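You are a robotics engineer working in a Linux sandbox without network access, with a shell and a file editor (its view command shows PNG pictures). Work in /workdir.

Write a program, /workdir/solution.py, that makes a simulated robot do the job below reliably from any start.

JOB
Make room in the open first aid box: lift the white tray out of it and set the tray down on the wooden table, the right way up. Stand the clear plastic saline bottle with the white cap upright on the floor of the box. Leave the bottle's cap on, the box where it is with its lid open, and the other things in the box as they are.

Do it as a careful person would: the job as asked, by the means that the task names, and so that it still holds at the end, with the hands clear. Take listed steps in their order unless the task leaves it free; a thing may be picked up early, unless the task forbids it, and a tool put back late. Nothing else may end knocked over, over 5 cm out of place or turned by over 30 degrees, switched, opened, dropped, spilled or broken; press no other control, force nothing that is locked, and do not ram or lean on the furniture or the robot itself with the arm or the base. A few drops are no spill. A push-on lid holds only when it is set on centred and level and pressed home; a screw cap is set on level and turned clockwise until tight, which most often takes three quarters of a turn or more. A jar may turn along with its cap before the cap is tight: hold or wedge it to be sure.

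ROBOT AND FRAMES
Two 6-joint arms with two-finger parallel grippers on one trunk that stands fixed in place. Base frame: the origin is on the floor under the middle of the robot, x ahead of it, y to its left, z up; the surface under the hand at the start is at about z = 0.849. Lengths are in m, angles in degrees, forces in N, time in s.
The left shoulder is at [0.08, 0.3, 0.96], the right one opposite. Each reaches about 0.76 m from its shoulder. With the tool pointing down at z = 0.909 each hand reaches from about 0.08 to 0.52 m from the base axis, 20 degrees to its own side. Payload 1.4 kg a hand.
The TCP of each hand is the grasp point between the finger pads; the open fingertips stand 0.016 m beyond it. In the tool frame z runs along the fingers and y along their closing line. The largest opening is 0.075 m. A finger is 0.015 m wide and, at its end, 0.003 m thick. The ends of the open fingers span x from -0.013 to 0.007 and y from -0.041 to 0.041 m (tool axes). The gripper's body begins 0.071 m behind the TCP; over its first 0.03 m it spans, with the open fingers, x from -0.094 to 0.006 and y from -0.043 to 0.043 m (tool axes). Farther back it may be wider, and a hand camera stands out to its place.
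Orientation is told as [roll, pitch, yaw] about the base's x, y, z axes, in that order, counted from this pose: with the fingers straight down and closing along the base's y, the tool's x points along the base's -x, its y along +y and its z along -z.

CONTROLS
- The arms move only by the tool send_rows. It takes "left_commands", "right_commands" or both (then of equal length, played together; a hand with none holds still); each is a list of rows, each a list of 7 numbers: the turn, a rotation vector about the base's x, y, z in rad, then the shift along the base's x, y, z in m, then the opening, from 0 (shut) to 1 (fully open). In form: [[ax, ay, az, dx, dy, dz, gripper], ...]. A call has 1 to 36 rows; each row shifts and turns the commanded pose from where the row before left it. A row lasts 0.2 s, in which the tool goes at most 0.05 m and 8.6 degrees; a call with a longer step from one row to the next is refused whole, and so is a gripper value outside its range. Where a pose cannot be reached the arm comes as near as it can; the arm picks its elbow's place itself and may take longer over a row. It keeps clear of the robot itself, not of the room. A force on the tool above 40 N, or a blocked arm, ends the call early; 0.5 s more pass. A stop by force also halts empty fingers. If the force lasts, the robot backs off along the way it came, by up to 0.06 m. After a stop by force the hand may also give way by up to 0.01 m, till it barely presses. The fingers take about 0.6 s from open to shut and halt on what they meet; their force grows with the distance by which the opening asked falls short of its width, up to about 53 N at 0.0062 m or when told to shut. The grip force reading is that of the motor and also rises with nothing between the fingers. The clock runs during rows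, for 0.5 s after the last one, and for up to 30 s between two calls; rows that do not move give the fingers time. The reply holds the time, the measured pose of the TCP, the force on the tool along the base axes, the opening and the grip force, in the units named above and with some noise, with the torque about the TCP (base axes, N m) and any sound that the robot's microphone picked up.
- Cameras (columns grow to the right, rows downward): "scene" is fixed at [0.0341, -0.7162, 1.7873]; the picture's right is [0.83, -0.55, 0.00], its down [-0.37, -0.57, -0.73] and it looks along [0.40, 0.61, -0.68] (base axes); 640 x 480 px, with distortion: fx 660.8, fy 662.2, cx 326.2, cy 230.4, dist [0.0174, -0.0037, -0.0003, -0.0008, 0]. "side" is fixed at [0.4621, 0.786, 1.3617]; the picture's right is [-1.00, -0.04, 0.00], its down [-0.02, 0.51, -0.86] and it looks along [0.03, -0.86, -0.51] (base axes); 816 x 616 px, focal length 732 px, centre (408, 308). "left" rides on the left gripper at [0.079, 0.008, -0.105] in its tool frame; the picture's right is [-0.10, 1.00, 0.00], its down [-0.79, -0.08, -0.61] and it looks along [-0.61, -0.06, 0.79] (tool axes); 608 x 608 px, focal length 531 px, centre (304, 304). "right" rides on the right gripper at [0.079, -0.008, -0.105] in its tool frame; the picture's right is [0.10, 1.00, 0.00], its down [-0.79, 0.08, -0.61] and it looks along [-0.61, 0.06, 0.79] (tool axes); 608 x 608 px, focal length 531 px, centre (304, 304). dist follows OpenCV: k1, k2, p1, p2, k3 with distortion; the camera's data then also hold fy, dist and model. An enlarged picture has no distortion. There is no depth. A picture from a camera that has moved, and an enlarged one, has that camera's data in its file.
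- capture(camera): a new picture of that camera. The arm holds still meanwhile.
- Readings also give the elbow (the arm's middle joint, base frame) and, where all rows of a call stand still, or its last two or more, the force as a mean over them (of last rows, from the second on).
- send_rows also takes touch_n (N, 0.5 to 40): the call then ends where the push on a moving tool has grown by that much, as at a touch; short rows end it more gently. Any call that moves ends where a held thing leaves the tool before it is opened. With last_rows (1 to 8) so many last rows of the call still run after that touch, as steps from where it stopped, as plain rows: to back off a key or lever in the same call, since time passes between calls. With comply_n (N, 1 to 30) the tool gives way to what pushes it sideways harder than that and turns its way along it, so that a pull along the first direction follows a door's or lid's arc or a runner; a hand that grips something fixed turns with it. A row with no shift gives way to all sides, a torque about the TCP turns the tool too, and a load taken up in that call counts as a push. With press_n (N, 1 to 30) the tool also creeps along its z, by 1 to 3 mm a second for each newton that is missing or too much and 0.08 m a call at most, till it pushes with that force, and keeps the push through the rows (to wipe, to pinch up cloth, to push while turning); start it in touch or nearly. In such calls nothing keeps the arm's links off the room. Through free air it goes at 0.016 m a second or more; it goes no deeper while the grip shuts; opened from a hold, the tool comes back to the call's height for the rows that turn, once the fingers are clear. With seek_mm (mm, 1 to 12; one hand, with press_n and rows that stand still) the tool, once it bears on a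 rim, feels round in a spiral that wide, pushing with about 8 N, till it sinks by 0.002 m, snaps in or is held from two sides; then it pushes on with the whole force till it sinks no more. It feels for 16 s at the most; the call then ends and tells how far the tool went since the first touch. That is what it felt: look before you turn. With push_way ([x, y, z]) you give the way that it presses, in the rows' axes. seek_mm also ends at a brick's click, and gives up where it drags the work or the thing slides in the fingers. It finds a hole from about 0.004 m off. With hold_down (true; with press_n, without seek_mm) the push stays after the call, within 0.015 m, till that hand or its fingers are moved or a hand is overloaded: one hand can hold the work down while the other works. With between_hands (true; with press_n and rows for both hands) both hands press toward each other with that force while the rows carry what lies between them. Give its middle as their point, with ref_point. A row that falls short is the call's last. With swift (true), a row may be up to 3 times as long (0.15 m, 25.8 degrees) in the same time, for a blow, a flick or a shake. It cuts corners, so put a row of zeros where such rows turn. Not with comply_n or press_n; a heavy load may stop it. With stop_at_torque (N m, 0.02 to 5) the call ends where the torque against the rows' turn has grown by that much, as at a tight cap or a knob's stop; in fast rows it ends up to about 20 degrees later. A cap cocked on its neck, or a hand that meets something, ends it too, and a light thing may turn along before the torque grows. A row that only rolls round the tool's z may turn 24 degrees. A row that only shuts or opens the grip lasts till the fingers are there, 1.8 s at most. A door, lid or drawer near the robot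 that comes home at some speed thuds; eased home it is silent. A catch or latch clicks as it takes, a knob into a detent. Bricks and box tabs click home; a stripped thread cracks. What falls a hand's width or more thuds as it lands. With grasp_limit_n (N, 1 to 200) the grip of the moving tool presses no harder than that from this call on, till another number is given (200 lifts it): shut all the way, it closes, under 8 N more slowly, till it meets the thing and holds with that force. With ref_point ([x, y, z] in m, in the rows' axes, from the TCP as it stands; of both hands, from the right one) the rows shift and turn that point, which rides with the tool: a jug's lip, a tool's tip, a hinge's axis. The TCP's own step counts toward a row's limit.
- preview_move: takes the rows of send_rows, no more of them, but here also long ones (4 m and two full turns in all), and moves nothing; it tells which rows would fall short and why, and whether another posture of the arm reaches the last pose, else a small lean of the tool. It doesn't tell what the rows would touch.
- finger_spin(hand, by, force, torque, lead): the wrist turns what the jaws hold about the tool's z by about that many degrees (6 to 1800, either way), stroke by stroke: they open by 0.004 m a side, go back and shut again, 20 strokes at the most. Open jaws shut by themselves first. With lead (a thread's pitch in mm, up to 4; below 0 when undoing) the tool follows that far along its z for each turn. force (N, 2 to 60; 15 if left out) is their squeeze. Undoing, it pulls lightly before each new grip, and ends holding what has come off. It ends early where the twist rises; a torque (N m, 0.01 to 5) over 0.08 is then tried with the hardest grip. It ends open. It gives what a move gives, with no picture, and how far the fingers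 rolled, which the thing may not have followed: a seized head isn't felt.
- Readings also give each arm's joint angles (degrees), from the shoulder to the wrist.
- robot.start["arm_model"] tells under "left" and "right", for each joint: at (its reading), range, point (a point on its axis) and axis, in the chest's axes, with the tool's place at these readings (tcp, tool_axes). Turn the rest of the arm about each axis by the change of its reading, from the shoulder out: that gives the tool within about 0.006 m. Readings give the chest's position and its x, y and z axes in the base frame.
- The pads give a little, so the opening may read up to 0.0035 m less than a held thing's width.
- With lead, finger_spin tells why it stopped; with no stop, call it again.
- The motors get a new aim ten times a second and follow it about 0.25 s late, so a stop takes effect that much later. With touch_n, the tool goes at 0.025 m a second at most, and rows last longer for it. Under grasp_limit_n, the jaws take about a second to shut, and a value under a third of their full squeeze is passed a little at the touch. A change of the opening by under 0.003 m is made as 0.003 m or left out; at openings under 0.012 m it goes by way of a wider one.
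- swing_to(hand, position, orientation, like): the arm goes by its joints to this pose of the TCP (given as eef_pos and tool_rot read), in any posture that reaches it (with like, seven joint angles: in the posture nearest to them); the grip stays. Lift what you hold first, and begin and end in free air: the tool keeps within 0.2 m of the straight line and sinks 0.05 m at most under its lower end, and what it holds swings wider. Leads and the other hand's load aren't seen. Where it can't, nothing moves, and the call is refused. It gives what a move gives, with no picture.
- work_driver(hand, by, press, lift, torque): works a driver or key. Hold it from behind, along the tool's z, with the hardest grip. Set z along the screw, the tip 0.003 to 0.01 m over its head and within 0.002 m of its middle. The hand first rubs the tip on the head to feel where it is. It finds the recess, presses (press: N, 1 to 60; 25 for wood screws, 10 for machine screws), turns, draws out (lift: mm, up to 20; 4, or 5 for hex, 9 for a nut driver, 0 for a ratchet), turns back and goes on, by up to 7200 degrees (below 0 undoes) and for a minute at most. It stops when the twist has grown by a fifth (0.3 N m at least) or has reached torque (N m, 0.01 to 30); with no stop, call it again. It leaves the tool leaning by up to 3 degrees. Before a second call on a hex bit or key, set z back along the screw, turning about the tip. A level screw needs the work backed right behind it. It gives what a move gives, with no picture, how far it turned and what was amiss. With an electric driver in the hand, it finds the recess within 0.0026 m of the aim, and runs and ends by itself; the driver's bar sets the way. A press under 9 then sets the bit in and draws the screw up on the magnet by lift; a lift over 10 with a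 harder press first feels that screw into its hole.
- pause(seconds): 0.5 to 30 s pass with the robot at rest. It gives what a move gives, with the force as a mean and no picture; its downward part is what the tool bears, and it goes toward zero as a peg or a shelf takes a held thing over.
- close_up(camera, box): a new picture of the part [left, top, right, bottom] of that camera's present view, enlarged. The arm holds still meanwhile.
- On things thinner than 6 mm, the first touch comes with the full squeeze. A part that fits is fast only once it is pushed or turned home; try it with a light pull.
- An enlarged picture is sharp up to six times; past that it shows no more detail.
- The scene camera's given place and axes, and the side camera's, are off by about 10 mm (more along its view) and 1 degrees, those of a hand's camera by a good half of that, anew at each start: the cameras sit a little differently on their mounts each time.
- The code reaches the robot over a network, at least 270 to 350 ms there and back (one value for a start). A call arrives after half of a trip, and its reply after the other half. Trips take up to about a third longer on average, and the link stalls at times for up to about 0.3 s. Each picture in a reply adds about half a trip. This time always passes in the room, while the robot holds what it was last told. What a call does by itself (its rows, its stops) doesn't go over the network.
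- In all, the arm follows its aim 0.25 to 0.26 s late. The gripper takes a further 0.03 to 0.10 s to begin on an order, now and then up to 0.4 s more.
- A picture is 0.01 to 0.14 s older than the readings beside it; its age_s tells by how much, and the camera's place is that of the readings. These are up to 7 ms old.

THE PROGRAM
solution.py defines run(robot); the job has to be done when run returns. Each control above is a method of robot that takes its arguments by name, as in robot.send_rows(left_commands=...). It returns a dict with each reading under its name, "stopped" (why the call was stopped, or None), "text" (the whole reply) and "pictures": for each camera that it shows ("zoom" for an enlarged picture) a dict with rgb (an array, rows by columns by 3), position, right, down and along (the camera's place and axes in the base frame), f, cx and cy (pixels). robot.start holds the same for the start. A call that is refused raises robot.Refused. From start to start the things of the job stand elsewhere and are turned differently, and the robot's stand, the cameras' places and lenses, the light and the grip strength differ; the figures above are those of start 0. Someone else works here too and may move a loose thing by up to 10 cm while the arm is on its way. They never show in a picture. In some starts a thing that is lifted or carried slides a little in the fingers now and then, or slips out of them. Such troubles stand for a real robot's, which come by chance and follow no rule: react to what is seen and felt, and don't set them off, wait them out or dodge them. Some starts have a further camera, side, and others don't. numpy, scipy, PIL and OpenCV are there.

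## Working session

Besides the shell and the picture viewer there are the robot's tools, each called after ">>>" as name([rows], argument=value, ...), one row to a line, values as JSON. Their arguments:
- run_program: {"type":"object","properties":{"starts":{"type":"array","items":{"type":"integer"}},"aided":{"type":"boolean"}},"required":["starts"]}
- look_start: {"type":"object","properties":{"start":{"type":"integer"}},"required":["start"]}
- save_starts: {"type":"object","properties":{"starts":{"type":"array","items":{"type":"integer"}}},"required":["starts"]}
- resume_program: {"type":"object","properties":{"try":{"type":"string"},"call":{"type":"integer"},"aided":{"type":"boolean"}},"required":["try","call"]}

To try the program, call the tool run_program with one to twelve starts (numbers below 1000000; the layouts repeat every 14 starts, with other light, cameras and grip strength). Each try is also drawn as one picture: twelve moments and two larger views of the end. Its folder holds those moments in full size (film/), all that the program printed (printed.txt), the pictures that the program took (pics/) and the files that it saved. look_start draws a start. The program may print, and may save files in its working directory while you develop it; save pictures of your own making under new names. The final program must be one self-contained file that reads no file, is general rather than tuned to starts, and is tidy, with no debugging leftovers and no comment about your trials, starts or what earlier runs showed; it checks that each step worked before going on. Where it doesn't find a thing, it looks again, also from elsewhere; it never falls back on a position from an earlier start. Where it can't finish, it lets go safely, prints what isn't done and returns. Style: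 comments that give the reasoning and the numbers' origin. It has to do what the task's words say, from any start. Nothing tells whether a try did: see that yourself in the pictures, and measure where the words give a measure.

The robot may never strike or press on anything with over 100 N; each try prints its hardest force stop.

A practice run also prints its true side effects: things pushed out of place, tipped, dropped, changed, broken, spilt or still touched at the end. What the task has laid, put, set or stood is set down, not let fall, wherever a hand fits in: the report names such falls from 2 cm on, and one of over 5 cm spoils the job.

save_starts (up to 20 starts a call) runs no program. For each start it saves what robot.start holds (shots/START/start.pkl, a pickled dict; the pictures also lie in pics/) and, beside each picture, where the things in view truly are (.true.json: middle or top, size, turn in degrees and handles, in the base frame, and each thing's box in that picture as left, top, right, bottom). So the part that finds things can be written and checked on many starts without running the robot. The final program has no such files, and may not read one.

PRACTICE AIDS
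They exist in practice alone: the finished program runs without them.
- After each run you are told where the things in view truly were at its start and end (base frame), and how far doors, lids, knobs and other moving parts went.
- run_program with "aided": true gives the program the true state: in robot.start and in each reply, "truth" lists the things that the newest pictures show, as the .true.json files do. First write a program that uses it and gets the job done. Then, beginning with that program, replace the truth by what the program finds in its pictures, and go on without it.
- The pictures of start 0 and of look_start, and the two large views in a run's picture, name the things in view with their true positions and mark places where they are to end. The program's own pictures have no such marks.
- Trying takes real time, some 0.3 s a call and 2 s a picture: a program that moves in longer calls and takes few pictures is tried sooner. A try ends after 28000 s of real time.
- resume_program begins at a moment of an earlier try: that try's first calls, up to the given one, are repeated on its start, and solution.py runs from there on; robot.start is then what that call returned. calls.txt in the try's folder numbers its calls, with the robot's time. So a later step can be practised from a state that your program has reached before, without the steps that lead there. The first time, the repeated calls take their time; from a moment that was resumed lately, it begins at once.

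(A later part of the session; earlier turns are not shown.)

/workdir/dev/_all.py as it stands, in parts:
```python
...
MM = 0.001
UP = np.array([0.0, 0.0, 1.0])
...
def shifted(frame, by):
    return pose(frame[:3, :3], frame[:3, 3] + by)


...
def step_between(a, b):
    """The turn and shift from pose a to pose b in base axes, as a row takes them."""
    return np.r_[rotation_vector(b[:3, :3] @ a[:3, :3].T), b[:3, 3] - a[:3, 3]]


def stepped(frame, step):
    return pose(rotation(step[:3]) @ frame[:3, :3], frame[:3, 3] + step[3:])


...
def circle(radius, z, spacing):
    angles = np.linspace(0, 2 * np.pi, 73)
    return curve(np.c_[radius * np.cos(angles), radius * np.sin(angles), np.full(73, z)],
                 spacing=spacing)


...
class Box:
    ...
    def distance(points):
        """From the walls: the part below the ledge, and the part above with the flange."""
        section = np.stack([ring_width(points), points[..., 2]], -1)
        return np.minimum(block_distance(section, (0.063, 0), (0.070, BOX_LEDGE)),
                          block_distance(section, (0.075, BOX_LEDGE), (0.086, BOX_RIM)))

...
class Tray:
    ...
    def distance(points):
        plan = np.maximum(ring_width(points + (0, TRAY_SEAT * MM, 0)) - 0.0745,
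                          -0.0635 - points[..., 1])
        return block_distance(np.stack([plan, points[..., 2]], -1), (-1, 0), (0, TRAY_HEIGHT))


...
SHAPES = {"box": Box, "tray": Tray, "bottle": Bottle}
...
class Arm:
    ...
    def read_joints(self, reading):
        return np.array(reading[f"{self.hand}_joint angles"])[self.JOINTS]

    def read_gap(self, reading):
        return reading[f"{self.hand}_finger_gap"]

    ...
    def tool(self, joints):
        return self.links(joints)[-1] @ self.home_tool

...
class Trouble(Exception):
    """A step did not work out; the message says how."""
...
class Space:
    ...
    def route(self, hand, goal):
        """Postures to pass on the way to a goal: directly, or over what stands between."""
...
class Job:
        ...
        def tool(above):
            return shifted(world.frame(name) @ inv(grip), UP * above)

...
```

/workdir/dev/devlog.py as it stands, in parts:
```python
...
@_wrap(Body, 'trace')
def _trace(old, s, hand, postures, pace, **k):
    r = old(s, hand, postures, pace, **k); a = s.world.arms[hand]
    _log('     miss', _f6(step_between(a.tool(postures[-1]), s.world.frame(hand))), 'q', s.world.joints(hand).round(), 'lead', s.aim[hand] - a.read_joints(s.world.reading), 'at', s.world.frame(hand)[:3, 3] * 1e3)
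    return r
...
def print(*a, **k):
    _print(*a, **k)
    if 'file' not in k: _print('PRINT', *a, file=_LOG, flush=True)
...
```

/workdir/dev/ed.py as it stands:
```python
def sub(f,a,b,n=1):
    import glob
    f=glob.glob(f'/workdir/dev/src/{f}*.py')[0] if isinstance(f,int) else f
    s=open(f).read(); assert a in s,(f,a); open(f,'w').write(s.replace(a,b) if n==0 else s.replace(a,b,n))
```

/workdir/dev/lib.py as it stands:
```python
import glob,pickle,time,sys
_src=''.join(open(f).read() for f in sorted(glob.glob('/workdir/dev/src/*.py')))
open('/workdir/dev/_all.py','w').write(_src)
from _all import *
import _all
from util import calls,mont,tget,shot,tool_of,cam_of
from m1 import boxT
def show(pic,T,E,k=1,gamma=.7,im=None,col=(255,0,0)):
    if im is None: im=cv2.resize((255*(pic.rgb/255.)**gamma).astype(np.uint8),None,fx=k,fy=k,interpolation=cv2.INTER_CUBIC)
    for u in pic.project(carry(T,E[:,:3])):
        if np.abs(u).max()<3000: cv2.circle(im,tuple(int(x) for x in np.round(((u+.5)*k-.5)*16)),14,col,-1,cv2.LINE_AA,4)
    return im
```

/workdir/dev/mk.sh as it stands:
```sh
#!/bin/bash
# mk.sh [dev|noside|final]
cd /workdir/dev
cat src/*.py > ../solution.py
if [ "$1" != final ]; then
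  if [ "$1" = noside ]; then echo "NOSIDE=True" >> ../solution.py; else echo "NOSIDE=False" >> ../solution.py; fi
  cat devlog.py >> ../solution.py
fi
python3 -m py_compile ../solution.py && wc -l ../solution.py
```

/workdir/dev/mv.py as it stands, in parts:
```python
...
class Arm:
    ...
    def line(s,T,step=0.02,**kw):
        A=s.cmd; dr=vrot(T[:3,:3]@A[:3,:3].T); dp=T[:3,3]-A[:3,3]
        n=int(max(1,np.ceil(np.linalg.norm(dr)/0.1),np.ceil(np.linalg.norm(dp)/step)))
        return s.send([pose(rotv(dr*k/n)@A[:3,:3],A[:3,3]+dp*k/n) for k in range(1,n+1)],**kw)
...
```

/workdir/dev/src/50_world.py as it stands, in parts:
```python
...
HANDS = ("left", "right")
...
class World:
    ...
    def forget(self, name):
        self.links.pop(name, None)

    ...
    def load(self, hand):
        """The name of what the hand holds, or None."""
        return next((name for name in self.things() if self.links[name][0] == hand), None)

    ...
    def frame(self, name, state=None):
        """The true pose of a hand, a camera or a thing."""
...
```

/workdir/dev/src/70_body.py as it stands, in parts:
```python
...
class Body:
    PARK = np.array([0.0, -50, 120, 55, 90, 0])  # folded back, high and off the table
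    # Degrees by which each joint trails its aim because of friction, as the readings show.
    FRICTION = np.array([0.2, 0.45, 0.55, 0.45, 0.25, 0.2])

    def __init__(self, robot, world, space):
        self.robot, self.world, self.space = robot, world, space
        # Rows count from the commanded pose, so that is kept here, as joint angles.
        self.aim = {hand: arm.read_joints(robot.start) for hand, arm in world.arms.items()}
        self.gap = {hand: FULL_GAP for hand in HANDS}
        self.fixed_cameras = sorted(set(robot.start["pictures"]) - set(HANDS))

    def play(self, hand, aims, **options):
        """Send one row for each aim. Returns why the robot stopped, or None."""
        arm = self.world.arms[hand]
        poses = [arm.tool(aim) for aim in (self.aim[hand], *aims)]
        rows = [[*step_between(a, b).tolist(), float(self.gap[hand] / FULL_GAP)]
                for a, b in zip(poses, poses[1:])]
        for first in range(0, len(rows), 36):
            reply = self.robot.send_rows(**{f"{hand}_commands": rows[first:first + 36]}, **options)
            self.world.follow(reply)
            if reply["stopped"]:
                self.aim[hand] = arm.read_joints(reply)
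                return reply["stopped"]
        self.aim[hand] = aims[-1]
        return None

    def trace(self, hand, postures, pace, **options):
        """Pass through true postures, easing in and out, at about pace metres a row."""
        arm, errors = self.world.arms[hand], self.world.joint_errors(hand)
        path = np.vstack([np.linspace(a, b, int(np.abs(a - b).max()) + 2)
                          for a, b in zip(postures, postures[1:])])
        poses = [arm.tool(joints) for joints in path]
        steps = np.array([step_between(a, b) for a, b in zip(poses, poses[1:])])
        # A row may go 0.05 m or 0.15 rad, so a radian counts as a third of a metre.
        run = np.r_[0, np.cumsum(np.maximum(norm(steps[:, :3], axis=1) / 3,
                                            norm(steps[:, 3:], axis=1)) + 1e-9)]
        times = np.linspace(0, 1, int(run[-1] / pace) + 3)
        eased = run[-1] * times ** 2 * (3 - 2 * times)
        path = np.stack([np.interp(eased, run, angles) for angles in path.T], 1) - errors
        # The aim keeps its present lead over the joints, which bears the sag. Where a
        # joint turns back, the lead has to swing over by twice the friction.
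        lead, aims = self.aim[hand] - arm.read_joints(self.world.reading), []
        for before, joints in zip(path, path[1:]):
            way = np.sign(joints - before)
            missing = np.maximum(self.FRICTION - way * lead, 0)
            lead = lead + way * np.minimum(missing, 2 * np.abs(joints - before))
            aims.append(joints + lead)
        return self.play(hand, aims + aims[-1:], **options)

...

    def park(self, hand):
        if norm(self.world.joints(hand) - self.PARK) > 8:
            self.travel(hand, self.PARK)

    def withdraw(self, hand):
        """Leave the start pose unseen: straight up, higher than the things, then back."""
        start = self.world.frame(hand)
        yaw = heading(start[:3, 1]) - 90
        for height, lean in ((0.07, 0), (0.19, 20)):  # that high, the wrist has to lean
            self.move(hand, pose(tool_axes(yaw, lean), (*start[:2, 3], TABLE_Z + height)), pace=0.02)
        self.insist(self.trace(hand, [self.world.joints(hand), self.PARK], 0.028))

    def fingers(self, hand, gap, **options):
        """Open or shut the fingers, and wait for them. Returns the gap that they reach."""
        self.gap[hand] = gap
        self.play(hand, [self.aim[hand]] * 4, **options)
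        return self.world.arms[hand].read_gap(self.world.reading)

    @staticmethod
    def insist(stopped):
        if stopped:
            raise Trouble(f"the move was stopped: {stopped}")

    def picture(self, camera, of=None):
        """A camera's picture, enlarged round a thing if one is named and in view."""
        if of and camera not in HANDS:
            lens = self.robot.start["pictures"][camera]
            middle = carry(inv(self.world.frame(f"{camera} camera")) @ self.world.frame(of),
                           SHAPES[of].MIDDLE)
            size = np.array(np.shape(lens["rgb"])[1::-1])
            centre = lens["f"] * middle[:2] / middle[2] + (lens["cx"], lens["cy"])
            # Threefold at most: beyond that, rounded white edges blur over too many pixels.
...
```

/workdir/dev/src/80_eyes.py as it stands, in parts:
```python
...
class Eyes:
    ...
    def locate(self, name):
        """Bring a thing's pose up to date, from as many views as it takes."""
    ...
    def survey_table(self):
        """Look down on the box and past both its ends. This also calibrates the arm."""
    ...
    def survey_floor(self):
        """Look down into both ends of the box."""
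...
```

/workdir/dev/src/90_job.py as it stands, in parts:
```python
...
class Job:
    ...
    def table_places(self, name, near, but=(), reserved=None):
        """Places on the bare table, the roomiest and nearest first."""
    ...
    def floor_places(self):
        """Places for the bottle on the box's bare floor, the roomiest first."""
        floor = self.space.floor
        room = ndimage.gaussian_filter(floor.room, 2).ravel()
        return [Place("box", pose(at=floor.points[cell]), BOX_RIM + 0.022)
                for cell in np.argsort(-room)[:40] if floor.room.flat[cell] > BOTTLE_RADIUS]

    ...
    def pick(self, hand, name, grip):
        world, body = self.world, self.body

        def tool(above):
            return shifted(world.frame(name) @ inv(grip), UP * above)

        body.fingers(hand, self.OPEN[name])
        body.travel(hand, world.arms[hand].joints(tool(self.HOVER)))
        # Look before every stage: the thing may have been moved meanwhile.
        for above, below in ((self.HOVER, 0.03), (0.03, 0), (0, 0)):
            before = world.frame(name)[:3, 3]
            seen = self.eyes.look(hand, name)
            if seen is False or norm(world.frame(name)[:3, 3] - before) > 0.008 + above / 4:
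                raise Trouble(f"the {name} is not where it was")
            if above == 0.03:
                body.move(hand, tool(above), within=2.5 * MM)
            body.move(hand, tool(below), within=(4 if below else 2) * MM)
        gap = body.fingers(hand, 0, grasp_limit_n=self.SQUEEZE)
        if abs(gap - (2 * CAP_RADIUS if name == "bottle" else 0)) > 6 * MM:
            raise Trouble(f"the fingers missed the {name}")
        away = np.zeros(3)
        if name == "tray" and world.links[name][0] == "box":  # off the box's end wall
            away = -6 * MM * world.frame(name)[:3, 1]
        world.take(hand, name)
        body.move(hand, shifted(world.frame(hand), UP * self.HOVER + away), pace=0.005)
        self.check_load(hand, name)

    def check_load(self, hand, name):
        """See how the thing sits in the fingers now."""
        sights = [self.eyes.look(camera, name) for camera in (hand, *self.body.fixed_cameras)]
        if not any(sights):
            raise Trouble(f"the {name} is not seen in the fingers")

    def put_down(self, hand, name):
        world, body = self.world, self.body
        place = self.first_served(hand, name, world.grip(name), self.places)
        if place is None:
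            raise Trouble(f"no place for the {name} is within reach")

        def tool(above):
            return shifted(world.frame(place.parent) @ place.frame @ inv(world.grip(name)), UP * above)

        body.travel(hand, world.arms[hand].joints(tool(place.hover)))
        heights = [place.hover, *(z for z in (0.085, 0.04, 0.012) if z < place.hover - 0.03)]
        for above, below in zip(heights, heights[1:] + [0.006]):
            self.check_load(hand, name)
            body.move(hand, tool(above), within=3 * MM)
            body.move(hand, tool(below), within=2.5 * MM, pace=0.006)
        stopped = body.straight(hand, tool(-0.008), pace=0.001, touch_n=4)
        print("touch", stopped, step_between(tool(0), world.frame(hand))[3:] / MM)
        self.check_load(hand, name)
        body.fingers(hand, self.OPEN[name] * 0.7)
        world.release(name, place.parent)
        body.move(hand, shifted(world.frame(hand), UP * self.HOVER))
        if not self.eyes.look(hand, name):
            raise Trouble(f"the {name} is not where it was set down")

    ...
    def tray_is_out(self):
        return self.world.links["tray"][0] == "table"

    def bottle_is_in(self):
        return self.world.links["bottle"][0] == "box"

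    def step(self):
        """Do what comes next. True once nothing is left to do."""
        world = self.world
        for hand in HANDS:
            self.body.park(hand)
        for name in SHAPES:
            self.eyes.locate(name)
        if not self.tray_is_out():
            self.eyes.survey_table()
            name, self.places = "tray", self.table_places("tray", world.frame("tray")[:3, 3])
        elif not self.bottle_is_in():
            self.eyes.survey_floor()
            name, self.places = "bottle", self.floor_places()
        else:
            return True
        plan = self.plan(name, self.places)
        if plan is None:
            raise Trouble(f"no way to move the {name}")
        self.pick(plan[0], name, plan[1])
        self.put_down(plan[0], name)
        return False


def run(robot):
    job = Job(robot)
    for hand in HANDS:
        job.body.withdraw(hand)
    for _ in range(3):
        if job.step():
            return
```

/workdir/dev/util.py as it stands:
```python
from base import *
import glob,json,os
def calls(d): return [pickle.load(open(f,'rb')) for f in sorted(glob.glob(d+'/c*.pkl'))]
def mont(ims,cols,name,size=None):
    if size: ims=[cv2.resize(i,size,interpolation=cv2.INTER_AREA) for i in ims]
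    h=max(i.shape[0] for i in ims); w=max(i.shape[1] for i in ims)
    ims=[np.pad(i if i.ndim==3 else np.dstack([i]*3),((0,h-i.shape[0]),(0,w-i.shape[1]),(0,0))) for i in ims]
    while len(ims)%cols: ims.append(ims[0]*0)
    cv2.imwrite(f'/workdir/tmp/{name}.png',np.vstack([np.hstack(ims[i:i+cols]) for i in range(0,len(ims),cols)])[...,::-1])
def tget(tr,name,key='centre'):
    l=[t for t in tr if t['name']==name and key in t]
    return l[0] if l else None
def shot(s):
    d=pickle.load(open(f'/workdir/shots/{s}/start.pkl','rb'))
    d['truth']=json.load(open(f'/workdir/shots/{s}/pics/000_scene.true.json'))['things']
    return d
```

```bash
cd /workdir; python3 - <<'E'
import pickle,glob,numpy as np,cv2
F=sorted(glob.glob('runs/*/fr.pkl')); im=np.full((300*len(F),1800,3),255,np.uint8); np.set_printoptions(precision=2,suppress=True,linewidth=200)
for r,f in enumerate(F):
    L=pickle.load(open(f,'rb')); A=np.array([l[0] for l in L]); Q=np.array([l[1] for l in L]); q0=A[0]
    for j in range(6):
        o=np.array([300*j+150,300*r+150]); P=np.c_[A[:43,j]-q0[j],-(Q[:43,j]-q0[j])]*60+o
        cv2.line(im,tuple(o+[-130,130]),tuple(o+[130,-130]),(200,200,200)); cv2.polylines(im,[P.astype(np.int32)],False,(255,0,0))
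        for p in P: cv2.circle(im,tuple(p.astype(int)),2,(0,0,255),-1)
    print(f); print((A-Q)[[0,1,2,*range(43,53)]].T)
cv2.imwrite('tmp/a.png',im)
E
```

```text
runs/007_start0/fr.pkl
[[ 0.1  0.1  0.1  0.2  0.2  0.2 -0.2  0.  -0.1  0.3  0.3 -0.1 -0.3]
 [ 0.6  0.6  0.6  0.5  0.5  0.5 -0.7 -0.8 -0.3  0.6  0.8 -0.2 -0.7]
 [-0.9 -0.9 -0.9 -0.6 -0.4 -0.3  0.6  0.4  0.  -1.  -1.  -0.2  0.4]
 [ 0.7  0.7  0.7  0.5  0.3  0.3 -0.7 -0.8 -0.3  0.6  0.8  0.  -0.6]
 [-0.1 -0.1 -0.1  0.4  0.4  0.2 -0.2 -0.1 -0.2  0.2  0.3 -0.1 -0.5]
 [-0.1 -0.1 -0.1  0.2  0.5  0.4 -0.3 -0.2 -0.1  0.3  0.2 -0.3 -0.4]]
runs/007_start1/fr.pkl
[[ 0.3  0.3  0.3  0.4  0.2  0.4 -0.2 -0.3  0.   0.5  0.4 -0.1 -0.1]
 [ 0.5  0.5  0.5  0.5  1.   0.9 -0.9 -0.9 -0.9  0.2  0.4 -0.4 -0.6]
 [-0.5 -0.5 -0.5 -0.7 -1.2 -0.7  0.6  0.9  0.8 -0.1 -0.1  0.2  0.6]
 [ 0.3  0.3  0.3  0.5  0.9  0.6 -0.6 -0.8 -0.7  0.1  0.1 -0.2 -0.5]
 [ 0.4  0.4  0.4  0.4  0.3  0.7 -0.4 -0.4 -0.1  0.6  0.5  0.  -0.1]
 [ 0.   0.   0.   0.4  0.3  0.3 -0.4 -0.5 -0.4  0.4  0.7 -0.2 -0.2]]
runs/007_start5/fr.pkl
[[ 0.   0.   0.   0.3  0.1  0.2 -0.3 -0.3 -0.2  0.3  0.1 -0.3 -0.4]
 [ 0.6  0.6  0.6  0.7  0.8  0.4 -0.7 -0.5 -0.6  0.3  0.1 -0.8 -1. ]
 [-0.7 -0.7 -0.7 -0.7 -1.1 -0.5  0.5  0.3  0.5 -0.4  0.3  0.9  1.1]
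 [ 0.4  0.4  0.4  0.6  0.8  0.2 -0.6 -0.5 -0.6  0.1 -0.3 -0.9 -1. ]
 [-0.2 -0.2 -0.2  0.4  0.2  0.3 -0.5 -0.3 -0.1  0.3  0.  -0.3 -0.4]
 [-0.1 -0.1 -0.1  0.4  0.3  0.  -0.4 -0.4 -0.3  0.2  0.3 -0.2 -0.2]]
```

View /workdir/tmp/a.png

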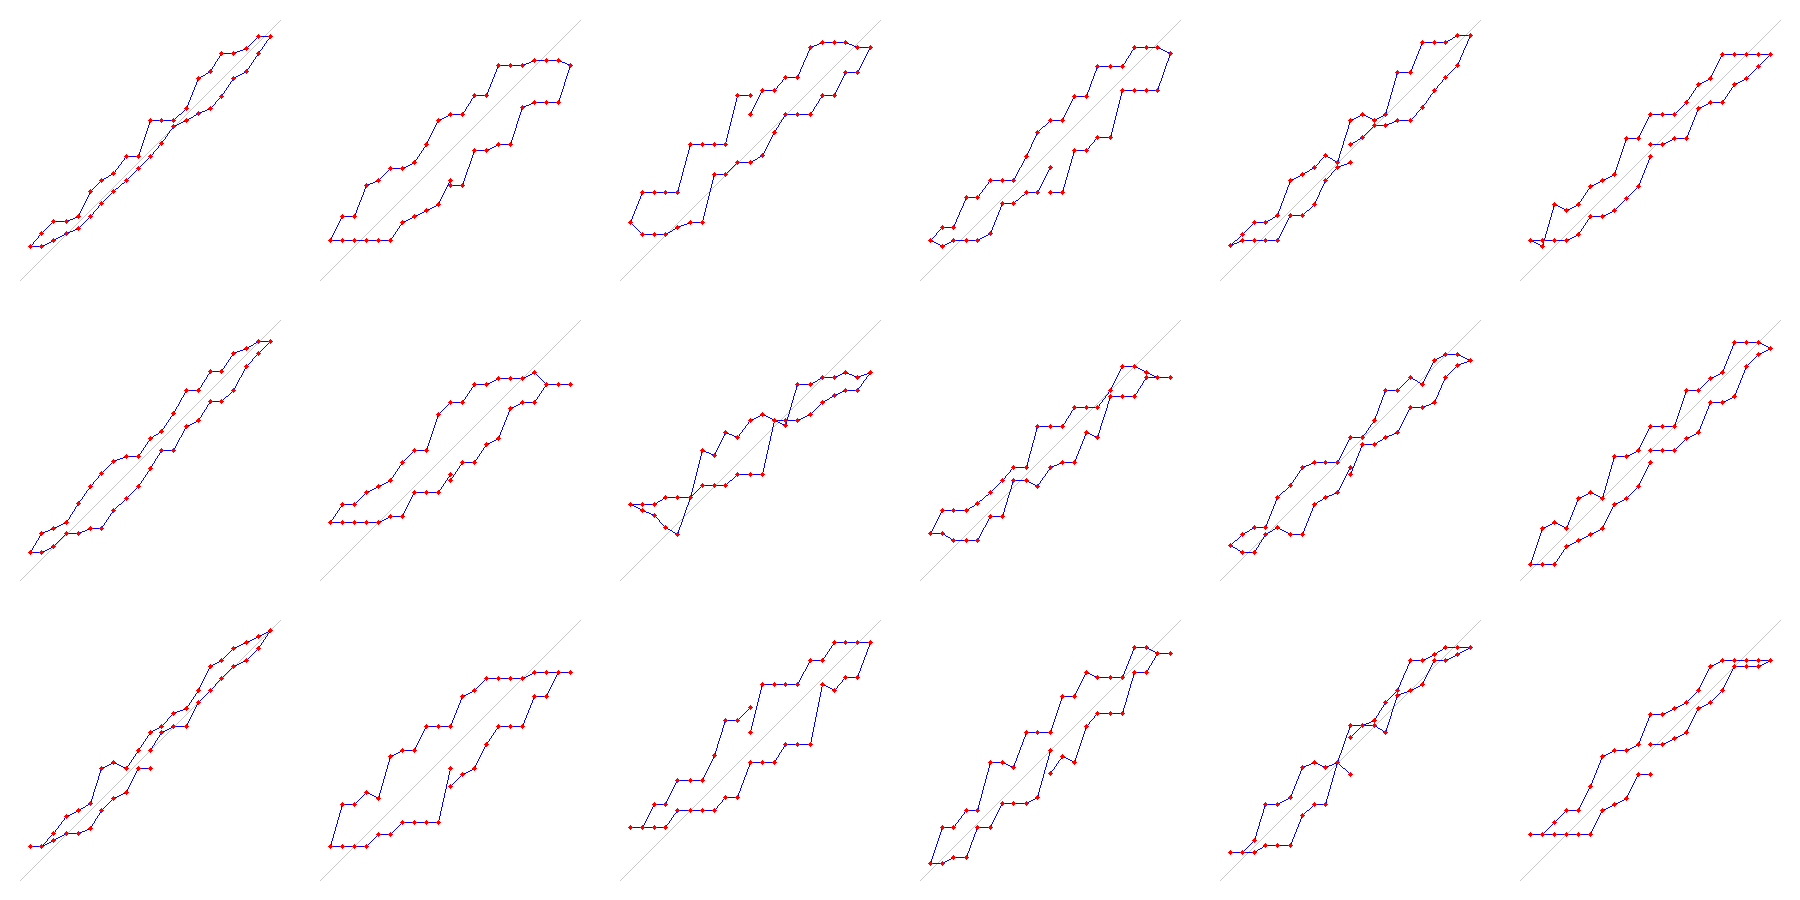

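```bash
cd /workdir/dev; head -c 900 ../runs/007_start0/printed.txt; echo; grep -o "'text': '[^']*'" ../runs/007_start0/printed.txt | cut -c1-600;  python3 - <<'E'
from lib import *
np.set_printoptions(precision=1,suppress=True,linewidth=200)
a=Arm('left',shot(1)); k=np.r_[[57.3]*3,[1e3]*3]
L=pickle.load(open('../runs/007_start1/fr.pkl','rb')); T0=a.tool(L[0][0])
for A,Q,Q2,F in L[2:]:
    print((step_between(T0,a.tool(A))*k)[3:],'lead',step_between(a.tool(Q2),a.tool(A))*k,'jl',A-Q2,F)
E
```

```text
{'stopped': None, 'text': 'every row is in reach', 'every row is in reach': '', 'truth': [{'name': 'white tray', 'centre': [0.567, 0.308, 0.957], 'size': [0.127, 0.148, 0.031], 'yaw': -87.0, 'tilt': 0, 'foot_top_z': [0.941, 0.972]}, {'name': 'wooden table', 'top': [0.73, -0.15, 0.849], 'size': [1.2, 0.71], 'yaw': -87.0}, {'name': 'clear saline bottle', 'centre': [0.564, -0.026, 0.918], 'size': [0.049, 0.049, 0.138], 'yaw': -137.0, 'tilt': 0, 'foot_top_z': [0.849, 0.987]}, {'name': 'first aid box', 'top': [0.57, 0.243, 0.852], 'size': [0.222, 0.116], 'yaw': -87.0}, {'name': 'balm jar lid', 'centre': [0.536, 0.256, 0.899], 'size': [0.036, 0.036, 0.013], 'yaw': -67.0, 'tilt': 0, 'foot_top_z': [0.893, 0.906]}, {'name': 'clear saline bottle cap', 'centre': [0.564, -0.026, 0.982], 'size': [0.028, 0.028, 0.017], 'yaw': -137.0, 'tilt': 0, 'foot_top_z': [0.974, 0.991]}, {'name': 'first aid box', 
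'text': 'every row is in reach'
[0. 0. 0.] lead [ 0.4  0.2 -0.   1.  -1.4 -0.7] jl [ 0.3  0.6 -0.6  0.4  0.4  0. ] [-3.1, 1.8, -3.7]
[-0.1 -1.  -0.6] lead [ 0.   0.3  0.   0.3 -0.7 -0.8] jl [ 0.1  0.3 -0.3  0.3  0.   0.1] [-2.7, 2.4, -4.0]
[-0.3 -2.  -1.1] lead [ 0.1  0.5  0.1  0.1 -1.8 -1.4] jl [ 0.3  0.5 -0.6  0.5  0.2  0.3] [-2.2, 1.6, -1.1]
[-0.4 -3.  -1.7] lead [ 0.1  0.3  0.3  0.8 -1.1 -1. ] jl [ 0.2  0.5 -0.5  0.3  0.4  0.4] [-2.6, 1.2, -2.2]
[-0.6 -4.  -2.3] lead [ 0.1  0.4  0.4  0.9 -1.1 -0.8] jl [ 0.3  0.6 -0.7  0.5  0.5  0.5] [-1.5, 0.8, -0.2]
[-0.7 -5.  -2.8] lead [ 0.2  0.1  0.2  0.8 -0.7 -1.2] jl [ 0.2  0.3 -0.1  0.   0.3  0.2] [-1.3, 1.6, -3.2]
[-0.9 -6.  -3.4] lead [ 0.2  0.2  0.4  0.4 -1.4 -1.2] jl [ 0.3  0.4 -0.3  0.2  0.6  0.4] [-2.7, 1.9, -3.6]
[-1.1 -7.1 -3.9] lead [ 0.2  0.4  0.4  0.6 -1.7 -1.6] jl [ 0.3  0.6 -0.6  0.5  0.5  0.5] [-1.5, 0.5, -2.1]
[-1.2 -8.1 -4.5] lead [ 0.2  0.2  0.1  1.2 -1.3 -0.4] jl [ 0.2  0.6 -0.8  0.4  0.3  0.2] [-1.6, 2.3, -3.0]
[-1.4 -9.1 -5.1] lead [ 0.3  0.4  0.2  1.3 -1.  -1.1] jl [ 0.2  0.8 -0.8  0.6  0.4  0.2] [-2.4, 2.0, -2.0]
[ -1.6 -10.1  -5.6] lead [ 0.4  0.6  0.3  1.3 -0.8 -1.5] jl [ 0.2  0.9 -1.1  0.8  0.4  0.3] [-0.1, 1.0, -0.1]
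[-1.4 -9.1 -5.1] lead [ 0.3  0.4  0.1  1.3  0.3 -0.8] jl [-0.   0.7 -0.8  0.6  0.1 -0. ] [-3.1, 1.0, -2.7]
[-1.2 -8.1 -4.5] lead [ 0.2  0.2 -0.1  1.5  0.6 -0.6] jl [-0.2  0.5 -0.6  0.4 -0.1 -0.2] [-2.9, 1.3, -2.6]
[-1.1 -7.1 -3.9] lead [ 0.1  0.  -0.2  1.   1.1 -0.5] jl [-0.2  0.2 -0.1  0.  -0.2 -0.4] [-3.6, 1.2, -4.7]
[-0.9 -6.  -3.4] lead [ 0.1 -0.1  0.2  0.9  1.3 -0.3] jl [-0.2 -0.1  0.2 -0.3  0.1 -0.1] [-1.3, -1.1, -1.3]
[-0.7 -5.  -2.8] lead [-0.2 -0.4  0.   0.7  2.1  2.6] jl [-0.4 -0.2 -0.2 -0.  -0.3 -0.2] [3.3, -1.7, 3.8]
[-0.6 -4.  -2.3] lead [-0.1 -0.4 -0.1 -0.6  1.5  3.5] jl [-0.2 -0.3 -0.3  0.2 -0.2 -0.2] [1.6, -1.7, 1.0]
[-0.4 -3.  -1.7] lead [-0.3 -0.5 -0.2 -0.4  2.5  3.9] jl [-0.5 -0.5 -0.1 -0.  -0.5 -0.5] [1.9, -2.2, 0.8]
[-0.3 -2.  -1.1] lead [-0.3 -0.7  0.1 -0.9  1.3  4.5] jl [-0.2 -0.6  0.1 -0.2 -0.1 -0. ] [1.7, -1.0, 0.3]
[-0.1 -1.  -0.6] lead [-0.  -0.5 -0.2 -1.   1.2  3. ] jl [-0.1 -0.5  0.1 -0.1 -0.1 -0.3] [2.9, -2.6, 1.7]
[0. 0. 0.] lead [-0.  -0.7 -0.2 -1.1  1.9  3.5] jl [-0.2 -0.7  0.3 -0.3 -0.1 -0.4] [0.3, -0.9, -0.1]
[0.1 1.  0.6] lead [-0.1 -0.8 -0.  -0.9  1.8  2.8] jl [-0.2 -0.9  0.7 -0.7 -0.1 -0.3] [2.2, -1.8, 2.4]
[0.3 2.  1.1] lead [-0.1 -0.6 -0.1 -0.1  2.1  3.3] jl [-0.3 -0.5  0.1 -0.2 -0.3 -0.4] [0.5, -1.0, 1.0]
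[0.4 3.  1.7] lead [-0.2 -0.8 -0.3 -0.3  2.   4.1] jl [-0.4 -0.6  0.1 -0.3 -0.4 -0.5] [-0.4, -0.4, 0.2]
[0.5 4.  2.3] lead [-0.5 -0.5  0.1 -0.9  2.   3.1] jl [-0.4 -0.6  0.3 -0.2 -0.4 -0. ] [2.2, -2.1, 3.2]
[0.6 5.  2.8] lead [-0.2 -0.2 -0.1 -0.5  2.2  1.3] jl [-0.4 -0.4  0.4 -0.2 -0.4 -0.2] [2.6, -1.5, 3.5]
[0.7 6.  3.4] lead [-0.1 -0.5 -0.3 -0.9  1.7  2.2] jl [-0.3 -0.6  0.4 -0.3 -0.4 -0.4] [2.3, -2.1, 3.6]
[0.8 7.1 4. ] lead [-0.2 -0.6  0.  -0.6  1.5  2.4] jl [-0.2 -0.6  0.4 -0.4 -0.1 -0.2] [3.9, -2.0, 3.1]
[0.9 8.1 4.5] lead [-0.2 -0.7 -0.2 -0.2  1.8  2.1] jl [-0.3 -0.7  0.7 -0.7 -0.3 -0.4] [3.5, -1.9, 2.7]
[1.  9.1 5.1] lead [-0.3 -0.9 -0.2 -0.4  2.   3. ] jl [-0.4 -0.8  0.7 -0.8 -0.4 -0.5] [0.9, -1.3, 1.8]
[ 1.1 10.1  5.7] lead [-0.5 -0.5  0.  -1.1  2.   1.7] jl [-0.4 -0.8  0.9 -0.6 -0.5 -0.1] [2.7, -2.1, 2.9]
[1.  9.1 5.1] lead [-0.3 -0.4  0.  -1.1  1.3  1.1] jl [-0.2 -0.6  0.7 -0.4 -0.2 -0. ] [0.5, -1.2, 0.9]
[0.9 8.1 4.5] lead [-0.2 -0.1  0.2 -1.3  0.4  0.8] jl [-0.  -0.3  0.2 -0.   0.1  0.3] [1.7, -0.5, 2.7]
[0.8 7.1 4. ] lead [-0.2  0.   0.1 -1.3  0.3  0.2] jl [-0.  -0.3  0.3  0.  -0.1  0.2] [-0.4, 0.3, -0.3]
[0.7 6.  3.4] lead [-0.1  0.2  0.1 -1.2 -0.4 -0.4] jl [ 0.1 -0.1  0.   0.2  0.   0.2] [0.4, 0.8, 0.9]
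[0.6 5.  2.8] lead [ 0.1  0.2  0.3 -0.2 -1.3 -0.7] jl [ 0.3  0.2 -0.1  0.1  0.5  0.4] [-0.4, 1.1, -1.2]
[0.5 4.  2.3] lead [ 0.2  0.3  0.3 -0.2 -1.9 -1.3] jl [ 0.5  0.4 -0.3  0.3  0.7  0.5] [-2.2, 0.8, -2.6]
[0.4 3.  1.7] lead [ 0.1  0.2  0.1  0.1 -1.9 -2. ] jl [ 0.3  0.1  0.2 -0.2  0.3  0.3] [-2.1, 1.7, -3.4]
[0.3 2.  1.1] lead [ 0.2  0.3  0.2 -0.  -1.8 -1.8] jl [0.4 0.2 0.  0.  0.5 0.4] [-2.4, 1.5, -1.6]
[0.1 1.  0.6] lead [ 0.2  0.4  0.3  0.3 -1.6 -1.9] jl [ 0.4  0.5 -0.4  0.4  0.5  0.4] [1.4, 0.8, 2.4]
[0. 0. 0.] lead [ 0.1  0.2 -0.   0.7 -1.8 -0.2] jl [ 0.3  0.5 -0.6  0.3  0.2  0.1] [-2.0, 1.7, -2.3]
[ -2.6 -15.1  -8.4] lead [ 0.2  0.3  0.2  0.2 -1.7 -0.3] jl [ 0.3  0.5 -0.7  0.5  0.4  0.4] [-3.5, 2.0, -2.9]
[ -6.1 -30.1 -16.8] lead [ 0.4  0.5  0.3  1.2 -1.  -1.5] jl [ 0.2  1.  -1.1  0.8  0.3  0.3] [-3.2, 2.7, -4.1]
[-10.5 -45.  -25. ] lead [ 0.6  0.5  0.3  0.8 -1.3 -2.9] jl [ 0.3  0.9 -0.8  0.7  0.6  0.3] [0.5, 1.2, 1.9]
[ -6.1 -30.1 -16.8] lead [-0.4 -0.8 -0.3 -0.6  1.5  3.7] jl [-0.2 -0.9  0.6 -0.7 -0.4 -0.4] [3.2, -3.0, 3.2]
[ -2.6 -15.1  -8.4] lead [-0.3 -0.7 -0.3 -0.1  2.2  2.1] jl [-0.4 -0.9  0.9 -0.9 -0.4 -0.5] [3.0, -1.9, 3.5]
[0. 0. 0.] lead [-0.1 -0.8 -0.4 -1.3  1.   2.4] jl [-0.1 -0.9  0.9 -0.8 -0.2 -0.4] [2.5, -1.9, 0.6]
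[-0.7 -5.  -2.8] lead [ 0.2  0.   0.2 -0.3 -2.2 -0.3] jl [ 0.5  0.2 -0.2  0.1  0.6  0.4] [-0.3, 1.4, -1.3]
[ -1.6 -10.1  -5.6] lead [ 0.1  0.4  0.4  0.1 -2.  -2. ] jl [ 0.4  0.4 -0.1  0.1  0.5  0.6] [-3.1, 1.3, -2.9]
[-0.7 -5.  -2.8] lead [ 0.  -0.4  0.1 -0.3  1.3  1.9] jl [-0.1 -0.4  0.2 -0.2  0.1 -0.2] [2.4, -1.4, 1.9]
[0. 0. 0.] lead [-0.1 -0.5 -0.1 -0.8  0.9  1.6] jl [-0.1 -0.6  0.5 -0.5 -0.1 -0.2] [2.7, -2.3, 3.1]
```

```bash
cd /workdir/dev; python3 - <<'E'
from ed import sub
s=open('src/70_body.py').read()
a=s.index("        # The aim keeps its present lead"); b=s.index("    def park(")
s=s[:a]+'''        aims = []
        for before, joints in zip(path, path[1:]):
            self.drag[hand] = np.clip(self.drag[hand] + 0.7 * (joints - before),
                                      -self.FRICTION, self.FRICTION)
            aims.append(joints + self.drag[hand] + self.sag[hand])
        self.play(hand, aims + aims[-1:])
        if not touching:
            self.sag[hand] = self.sag[hand] + path[-1] - arm.read_joints(self.world.reading)

    def straight(self, hand, tool, pace, touching=False):
        """Take the tool toward a true pose in a straight line. Returns the step that is left."""
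        start = self.world.frame(hand)
        step = step_between(start, tool)
        self.trace(hand, [self.posture(hand, stepped(start, step * part))
                          for part in np.linspace(0, 1, 9)], pace, touching)
        return step_between(self.world.frame(hand), tool)

    def posture(self, hand, tool):
        joints = self.world.arms[hand].joints(tool, spare=-3)
        if joints is None:
            raise Trouble(f"the {hand} arm can't reach")
        return joints

    def move(self, hand, tool, within=0.015, pace=0.008):
        """A straight move, repeated till friction leaves the tool within that distance."""
        sag, before = self.sag[hand], None
        for _ in range(4):
            rest = self.straight(hand, tool, pace)
            if norm(rest[3:]) + 0.1 * norm(rest[:3]) < within:  # a load is about 0.1 m long
                return
            # Friction and a load account for a centimetre or so, and yield to a second try.
            if norm(rest[3:]) > 0.022 or (before is not None and norm(before) > 0.007
                                          and norm(rest[3:] - before) < 0.2 * norm(before)):
                self.sag[hand] = sag
                raise Trouble(f"something is in the {hand} hand's way")
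            before = rest[3:]

    def travel(self, hand, joints):
        self.trace(hand, self.space.route(hand, joints), 0.016 if self.world.load(hand) else 0.028)

'''+s[b:]
open('src/70_body.py','w').write(s)
sub(70,"def trace(self, hand, postures, pace, **options):","def trace(self, hand, postures, pace, touching=False):")
sub(70,'''"""Send one row for each aim. Returns why the robot stopped, or None."""''','"""Send one row for each aim."""')
sub(70,'''                return reply["stopped"]
        self.aim[hand] = aims[-1]
        return None
''','''                self.sag[hand] = self.drag[hand] = np.zeros(6)
                raise Trouble(reply["stopped"])
        self.aim[hand] = aims[-1]
''')
sub(70,'''        self.gap = {hand''','''        # What the aim is ahead of the joints: for friction, and for weight and the rest.
        self.drag, self.sag = ({hand: np.zeros(6) for hand in HANDS} for _ in range(2))
        self.gap = {hand''')
sub(70,"self.insist(self.trace(hand, [self.world.joints(hand), self.PARK], 0.028))","self.trace(hand, [self.world.joints(hand), self.PARK], 0.028)")
sub(70,'''    @staticmethod
    def insist(stopped):
        if stopped:
            raise Trouble(f"the move was stopped: {stopped}")

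''','')
sub(70,"[0.2, 0.45, 0.55, 0.45, 0.25, 0.2]","[0.25, 0.5, 0.5, 0.45, 0.3, 0.25]")
sub(90,"world.arms[hand].joints(tool(self.HOVER))","body.posture(hand, tool(self.HOVER))")
sub(90,"world.arms[hand].joints(tool(place.hover))","body.posture(hand, tool(place.hover))")
sub(90,'''        stopped = body.straight(hand, tool(-0.008), pace=0.001, touch_n=4)
        print("touch", stopped, step_between(tool(0), world.frame(hand))[3:] / MM)
        self.check_load(hand, name)
''','''        for depth in (0.007, 0.013, 0.019):
            rest = body.straight(hand, tool(-depth), 0.003, touching=True)
            if rest[5] < -0.005:
                break
        print("touch", depth, step_between(tool(0), world.frame(hand))[3:] / MM)
        self.check_load(hand, name)
''')
sub(90,'''zip(heights, heights[1:] + [0.006]):
            self.check_load(hand, name)
            body.move(hand, tool(above), within=3 * MM)
            body.move(hand, tool(below), within=2.5 * MM, pace=0.006)
''','''zip(heights, heights[1:] + [0.008]):
            self.check_load(hand, name)
            body.move(hand, tool(above), within=4 * MM)
            body.move(hand, tool(below), within=3.5 * MM, pace=0.006)
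''')
sub(90,'''            if above == 0.03:
                body.move(hand, tool(above), within=2.5 * MM)
            body.move(hand, tool(below), within=(4 if below else 2) * MM)
''','''            body.move(hand, tool(above), within=3 * MM + above / 20)
            body.move(hand, tool(below), within=2.5 * MM + below / 20)
''')
sub(70,'''        sag, before = self.sag[hand], None
        for _ in range(4):
            rest = self.straight(hand, tool, pace)
            if norm(rest[3:]) + 0.1 * norm(rest[:3]) < within:  # a load is about 0.1 m long
                return
            # Friction and a load account for a centimetre or so, and yield to a second try.
            if norm(rest[3:]) > 0.022 or (before is not None and norm(before) > 0.007
                                          and norm(rest[3:] - before) < 0.2 * norm(before)):
                self.sag[hand] = sag
                raise Trouble(f"something is in the {hand} hand's way")
            before = rest[3:]
''','''        sag, rest = self.sag[hand], step_between(self.world.frame(hand), tool)
        for _ in range(4):
            if norm(rest[3:]) + 0.1 * norm(rest[:3]) < within:  # a load is about 0.1 m long
                return
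            asked, rest = rest[3:], self.straight(hand, tool, pace)
            # Friction and a load account for a centimetre or so, and yield to a second try.
            if norm(rest[3:]) > 0.022 or norm(asked - rest[3:]) < 0.4 * (norm(asked) - 0.007):
                self.sag[hand] = sag
                raise Trouble(f"something is in the {hand} hand's way")
''')
s=open('src/90_job.py').read()
a=s.index("    def step(self)")
s=s[:a]+'''    def step(self):
        """Do what comes next. True once nothing is left to do."""
        world = self.world
        for hand in HANDS:
            if world.load(hand):
                self.put_down(hand, world.load(hand))
                return False
        for hand in HANDS:
            self.body.park(hand)
        for name in SHAPES:
            self.eyes.locate(name)
        if not self.tray_is_out():
            self.eyes.survey_table()
            name, self.places = "tray", self.table_places("tray", world.frame("tray")[:3, 3])
        elif not self.bottle_is_in():
            self.eyes.survey_floor()
            name, self.places = "bottle", self.floor_places()
        else:
            return True
        plan = self.plan(name, self.places)
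        if plan is None:
            raise Trouble(f"no way to move the {name}")
        self.pick(plan[0], name, plan[1])
        return False

    def recover(self):
        world, body = self.world, self.body
        for hand, arm in world.arms.items():
            name = world.load(hand)
            if norm(world.joints(hand) - body.PARK) > 8:
                for camera in (hand, *body.fixed_cameras):
                    body.picture(camera)
            if name and arm.read_gap(world.reading) < (0.02 if name == "bottle" else 0.5 * MM):
                world.forget(name)
            if not world.load(hand) and body.gap[hand] == 0:
                body.fingers(hand, arm.read_gap(world.reading) + 0.02)
            if norm(world.joints(hand) - body.PARK) > 8:
                body.move(hand, shifted(world.frame(hand), UP * 0.03))


def run(robot):
    job = Job(robot)
    for hand in HANDS:
        job.body.withdraw(hand)
    troubles = 0
    while troubles < 3:
        try:
            if job.step():
                print("done")
                return
        except Trouble as trouble:
            print(trouble)
            troubles += 1
            job.recover()
'''
open('src/90_job.py','w').write(s)
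sub('devlog.py',"""def _trace(old, s, hand, postures, pace, **k):
    r = old(s, hand, postures, pace, **k)""","""def _trace(old, s, hand, postures, pace, *aa, **k):
    r = old(s, hand, postures, pace, *aa, **k)""")
E
./mk.sh dev; df -h /workdir | tail -1; du -sh ../runs/006_start0; rm -f fit5*.pkl
```

```text
1504 ../solution.py
/dev/vda        252G  2.0G   80G   3% /
122M	../runs/006_start0
```

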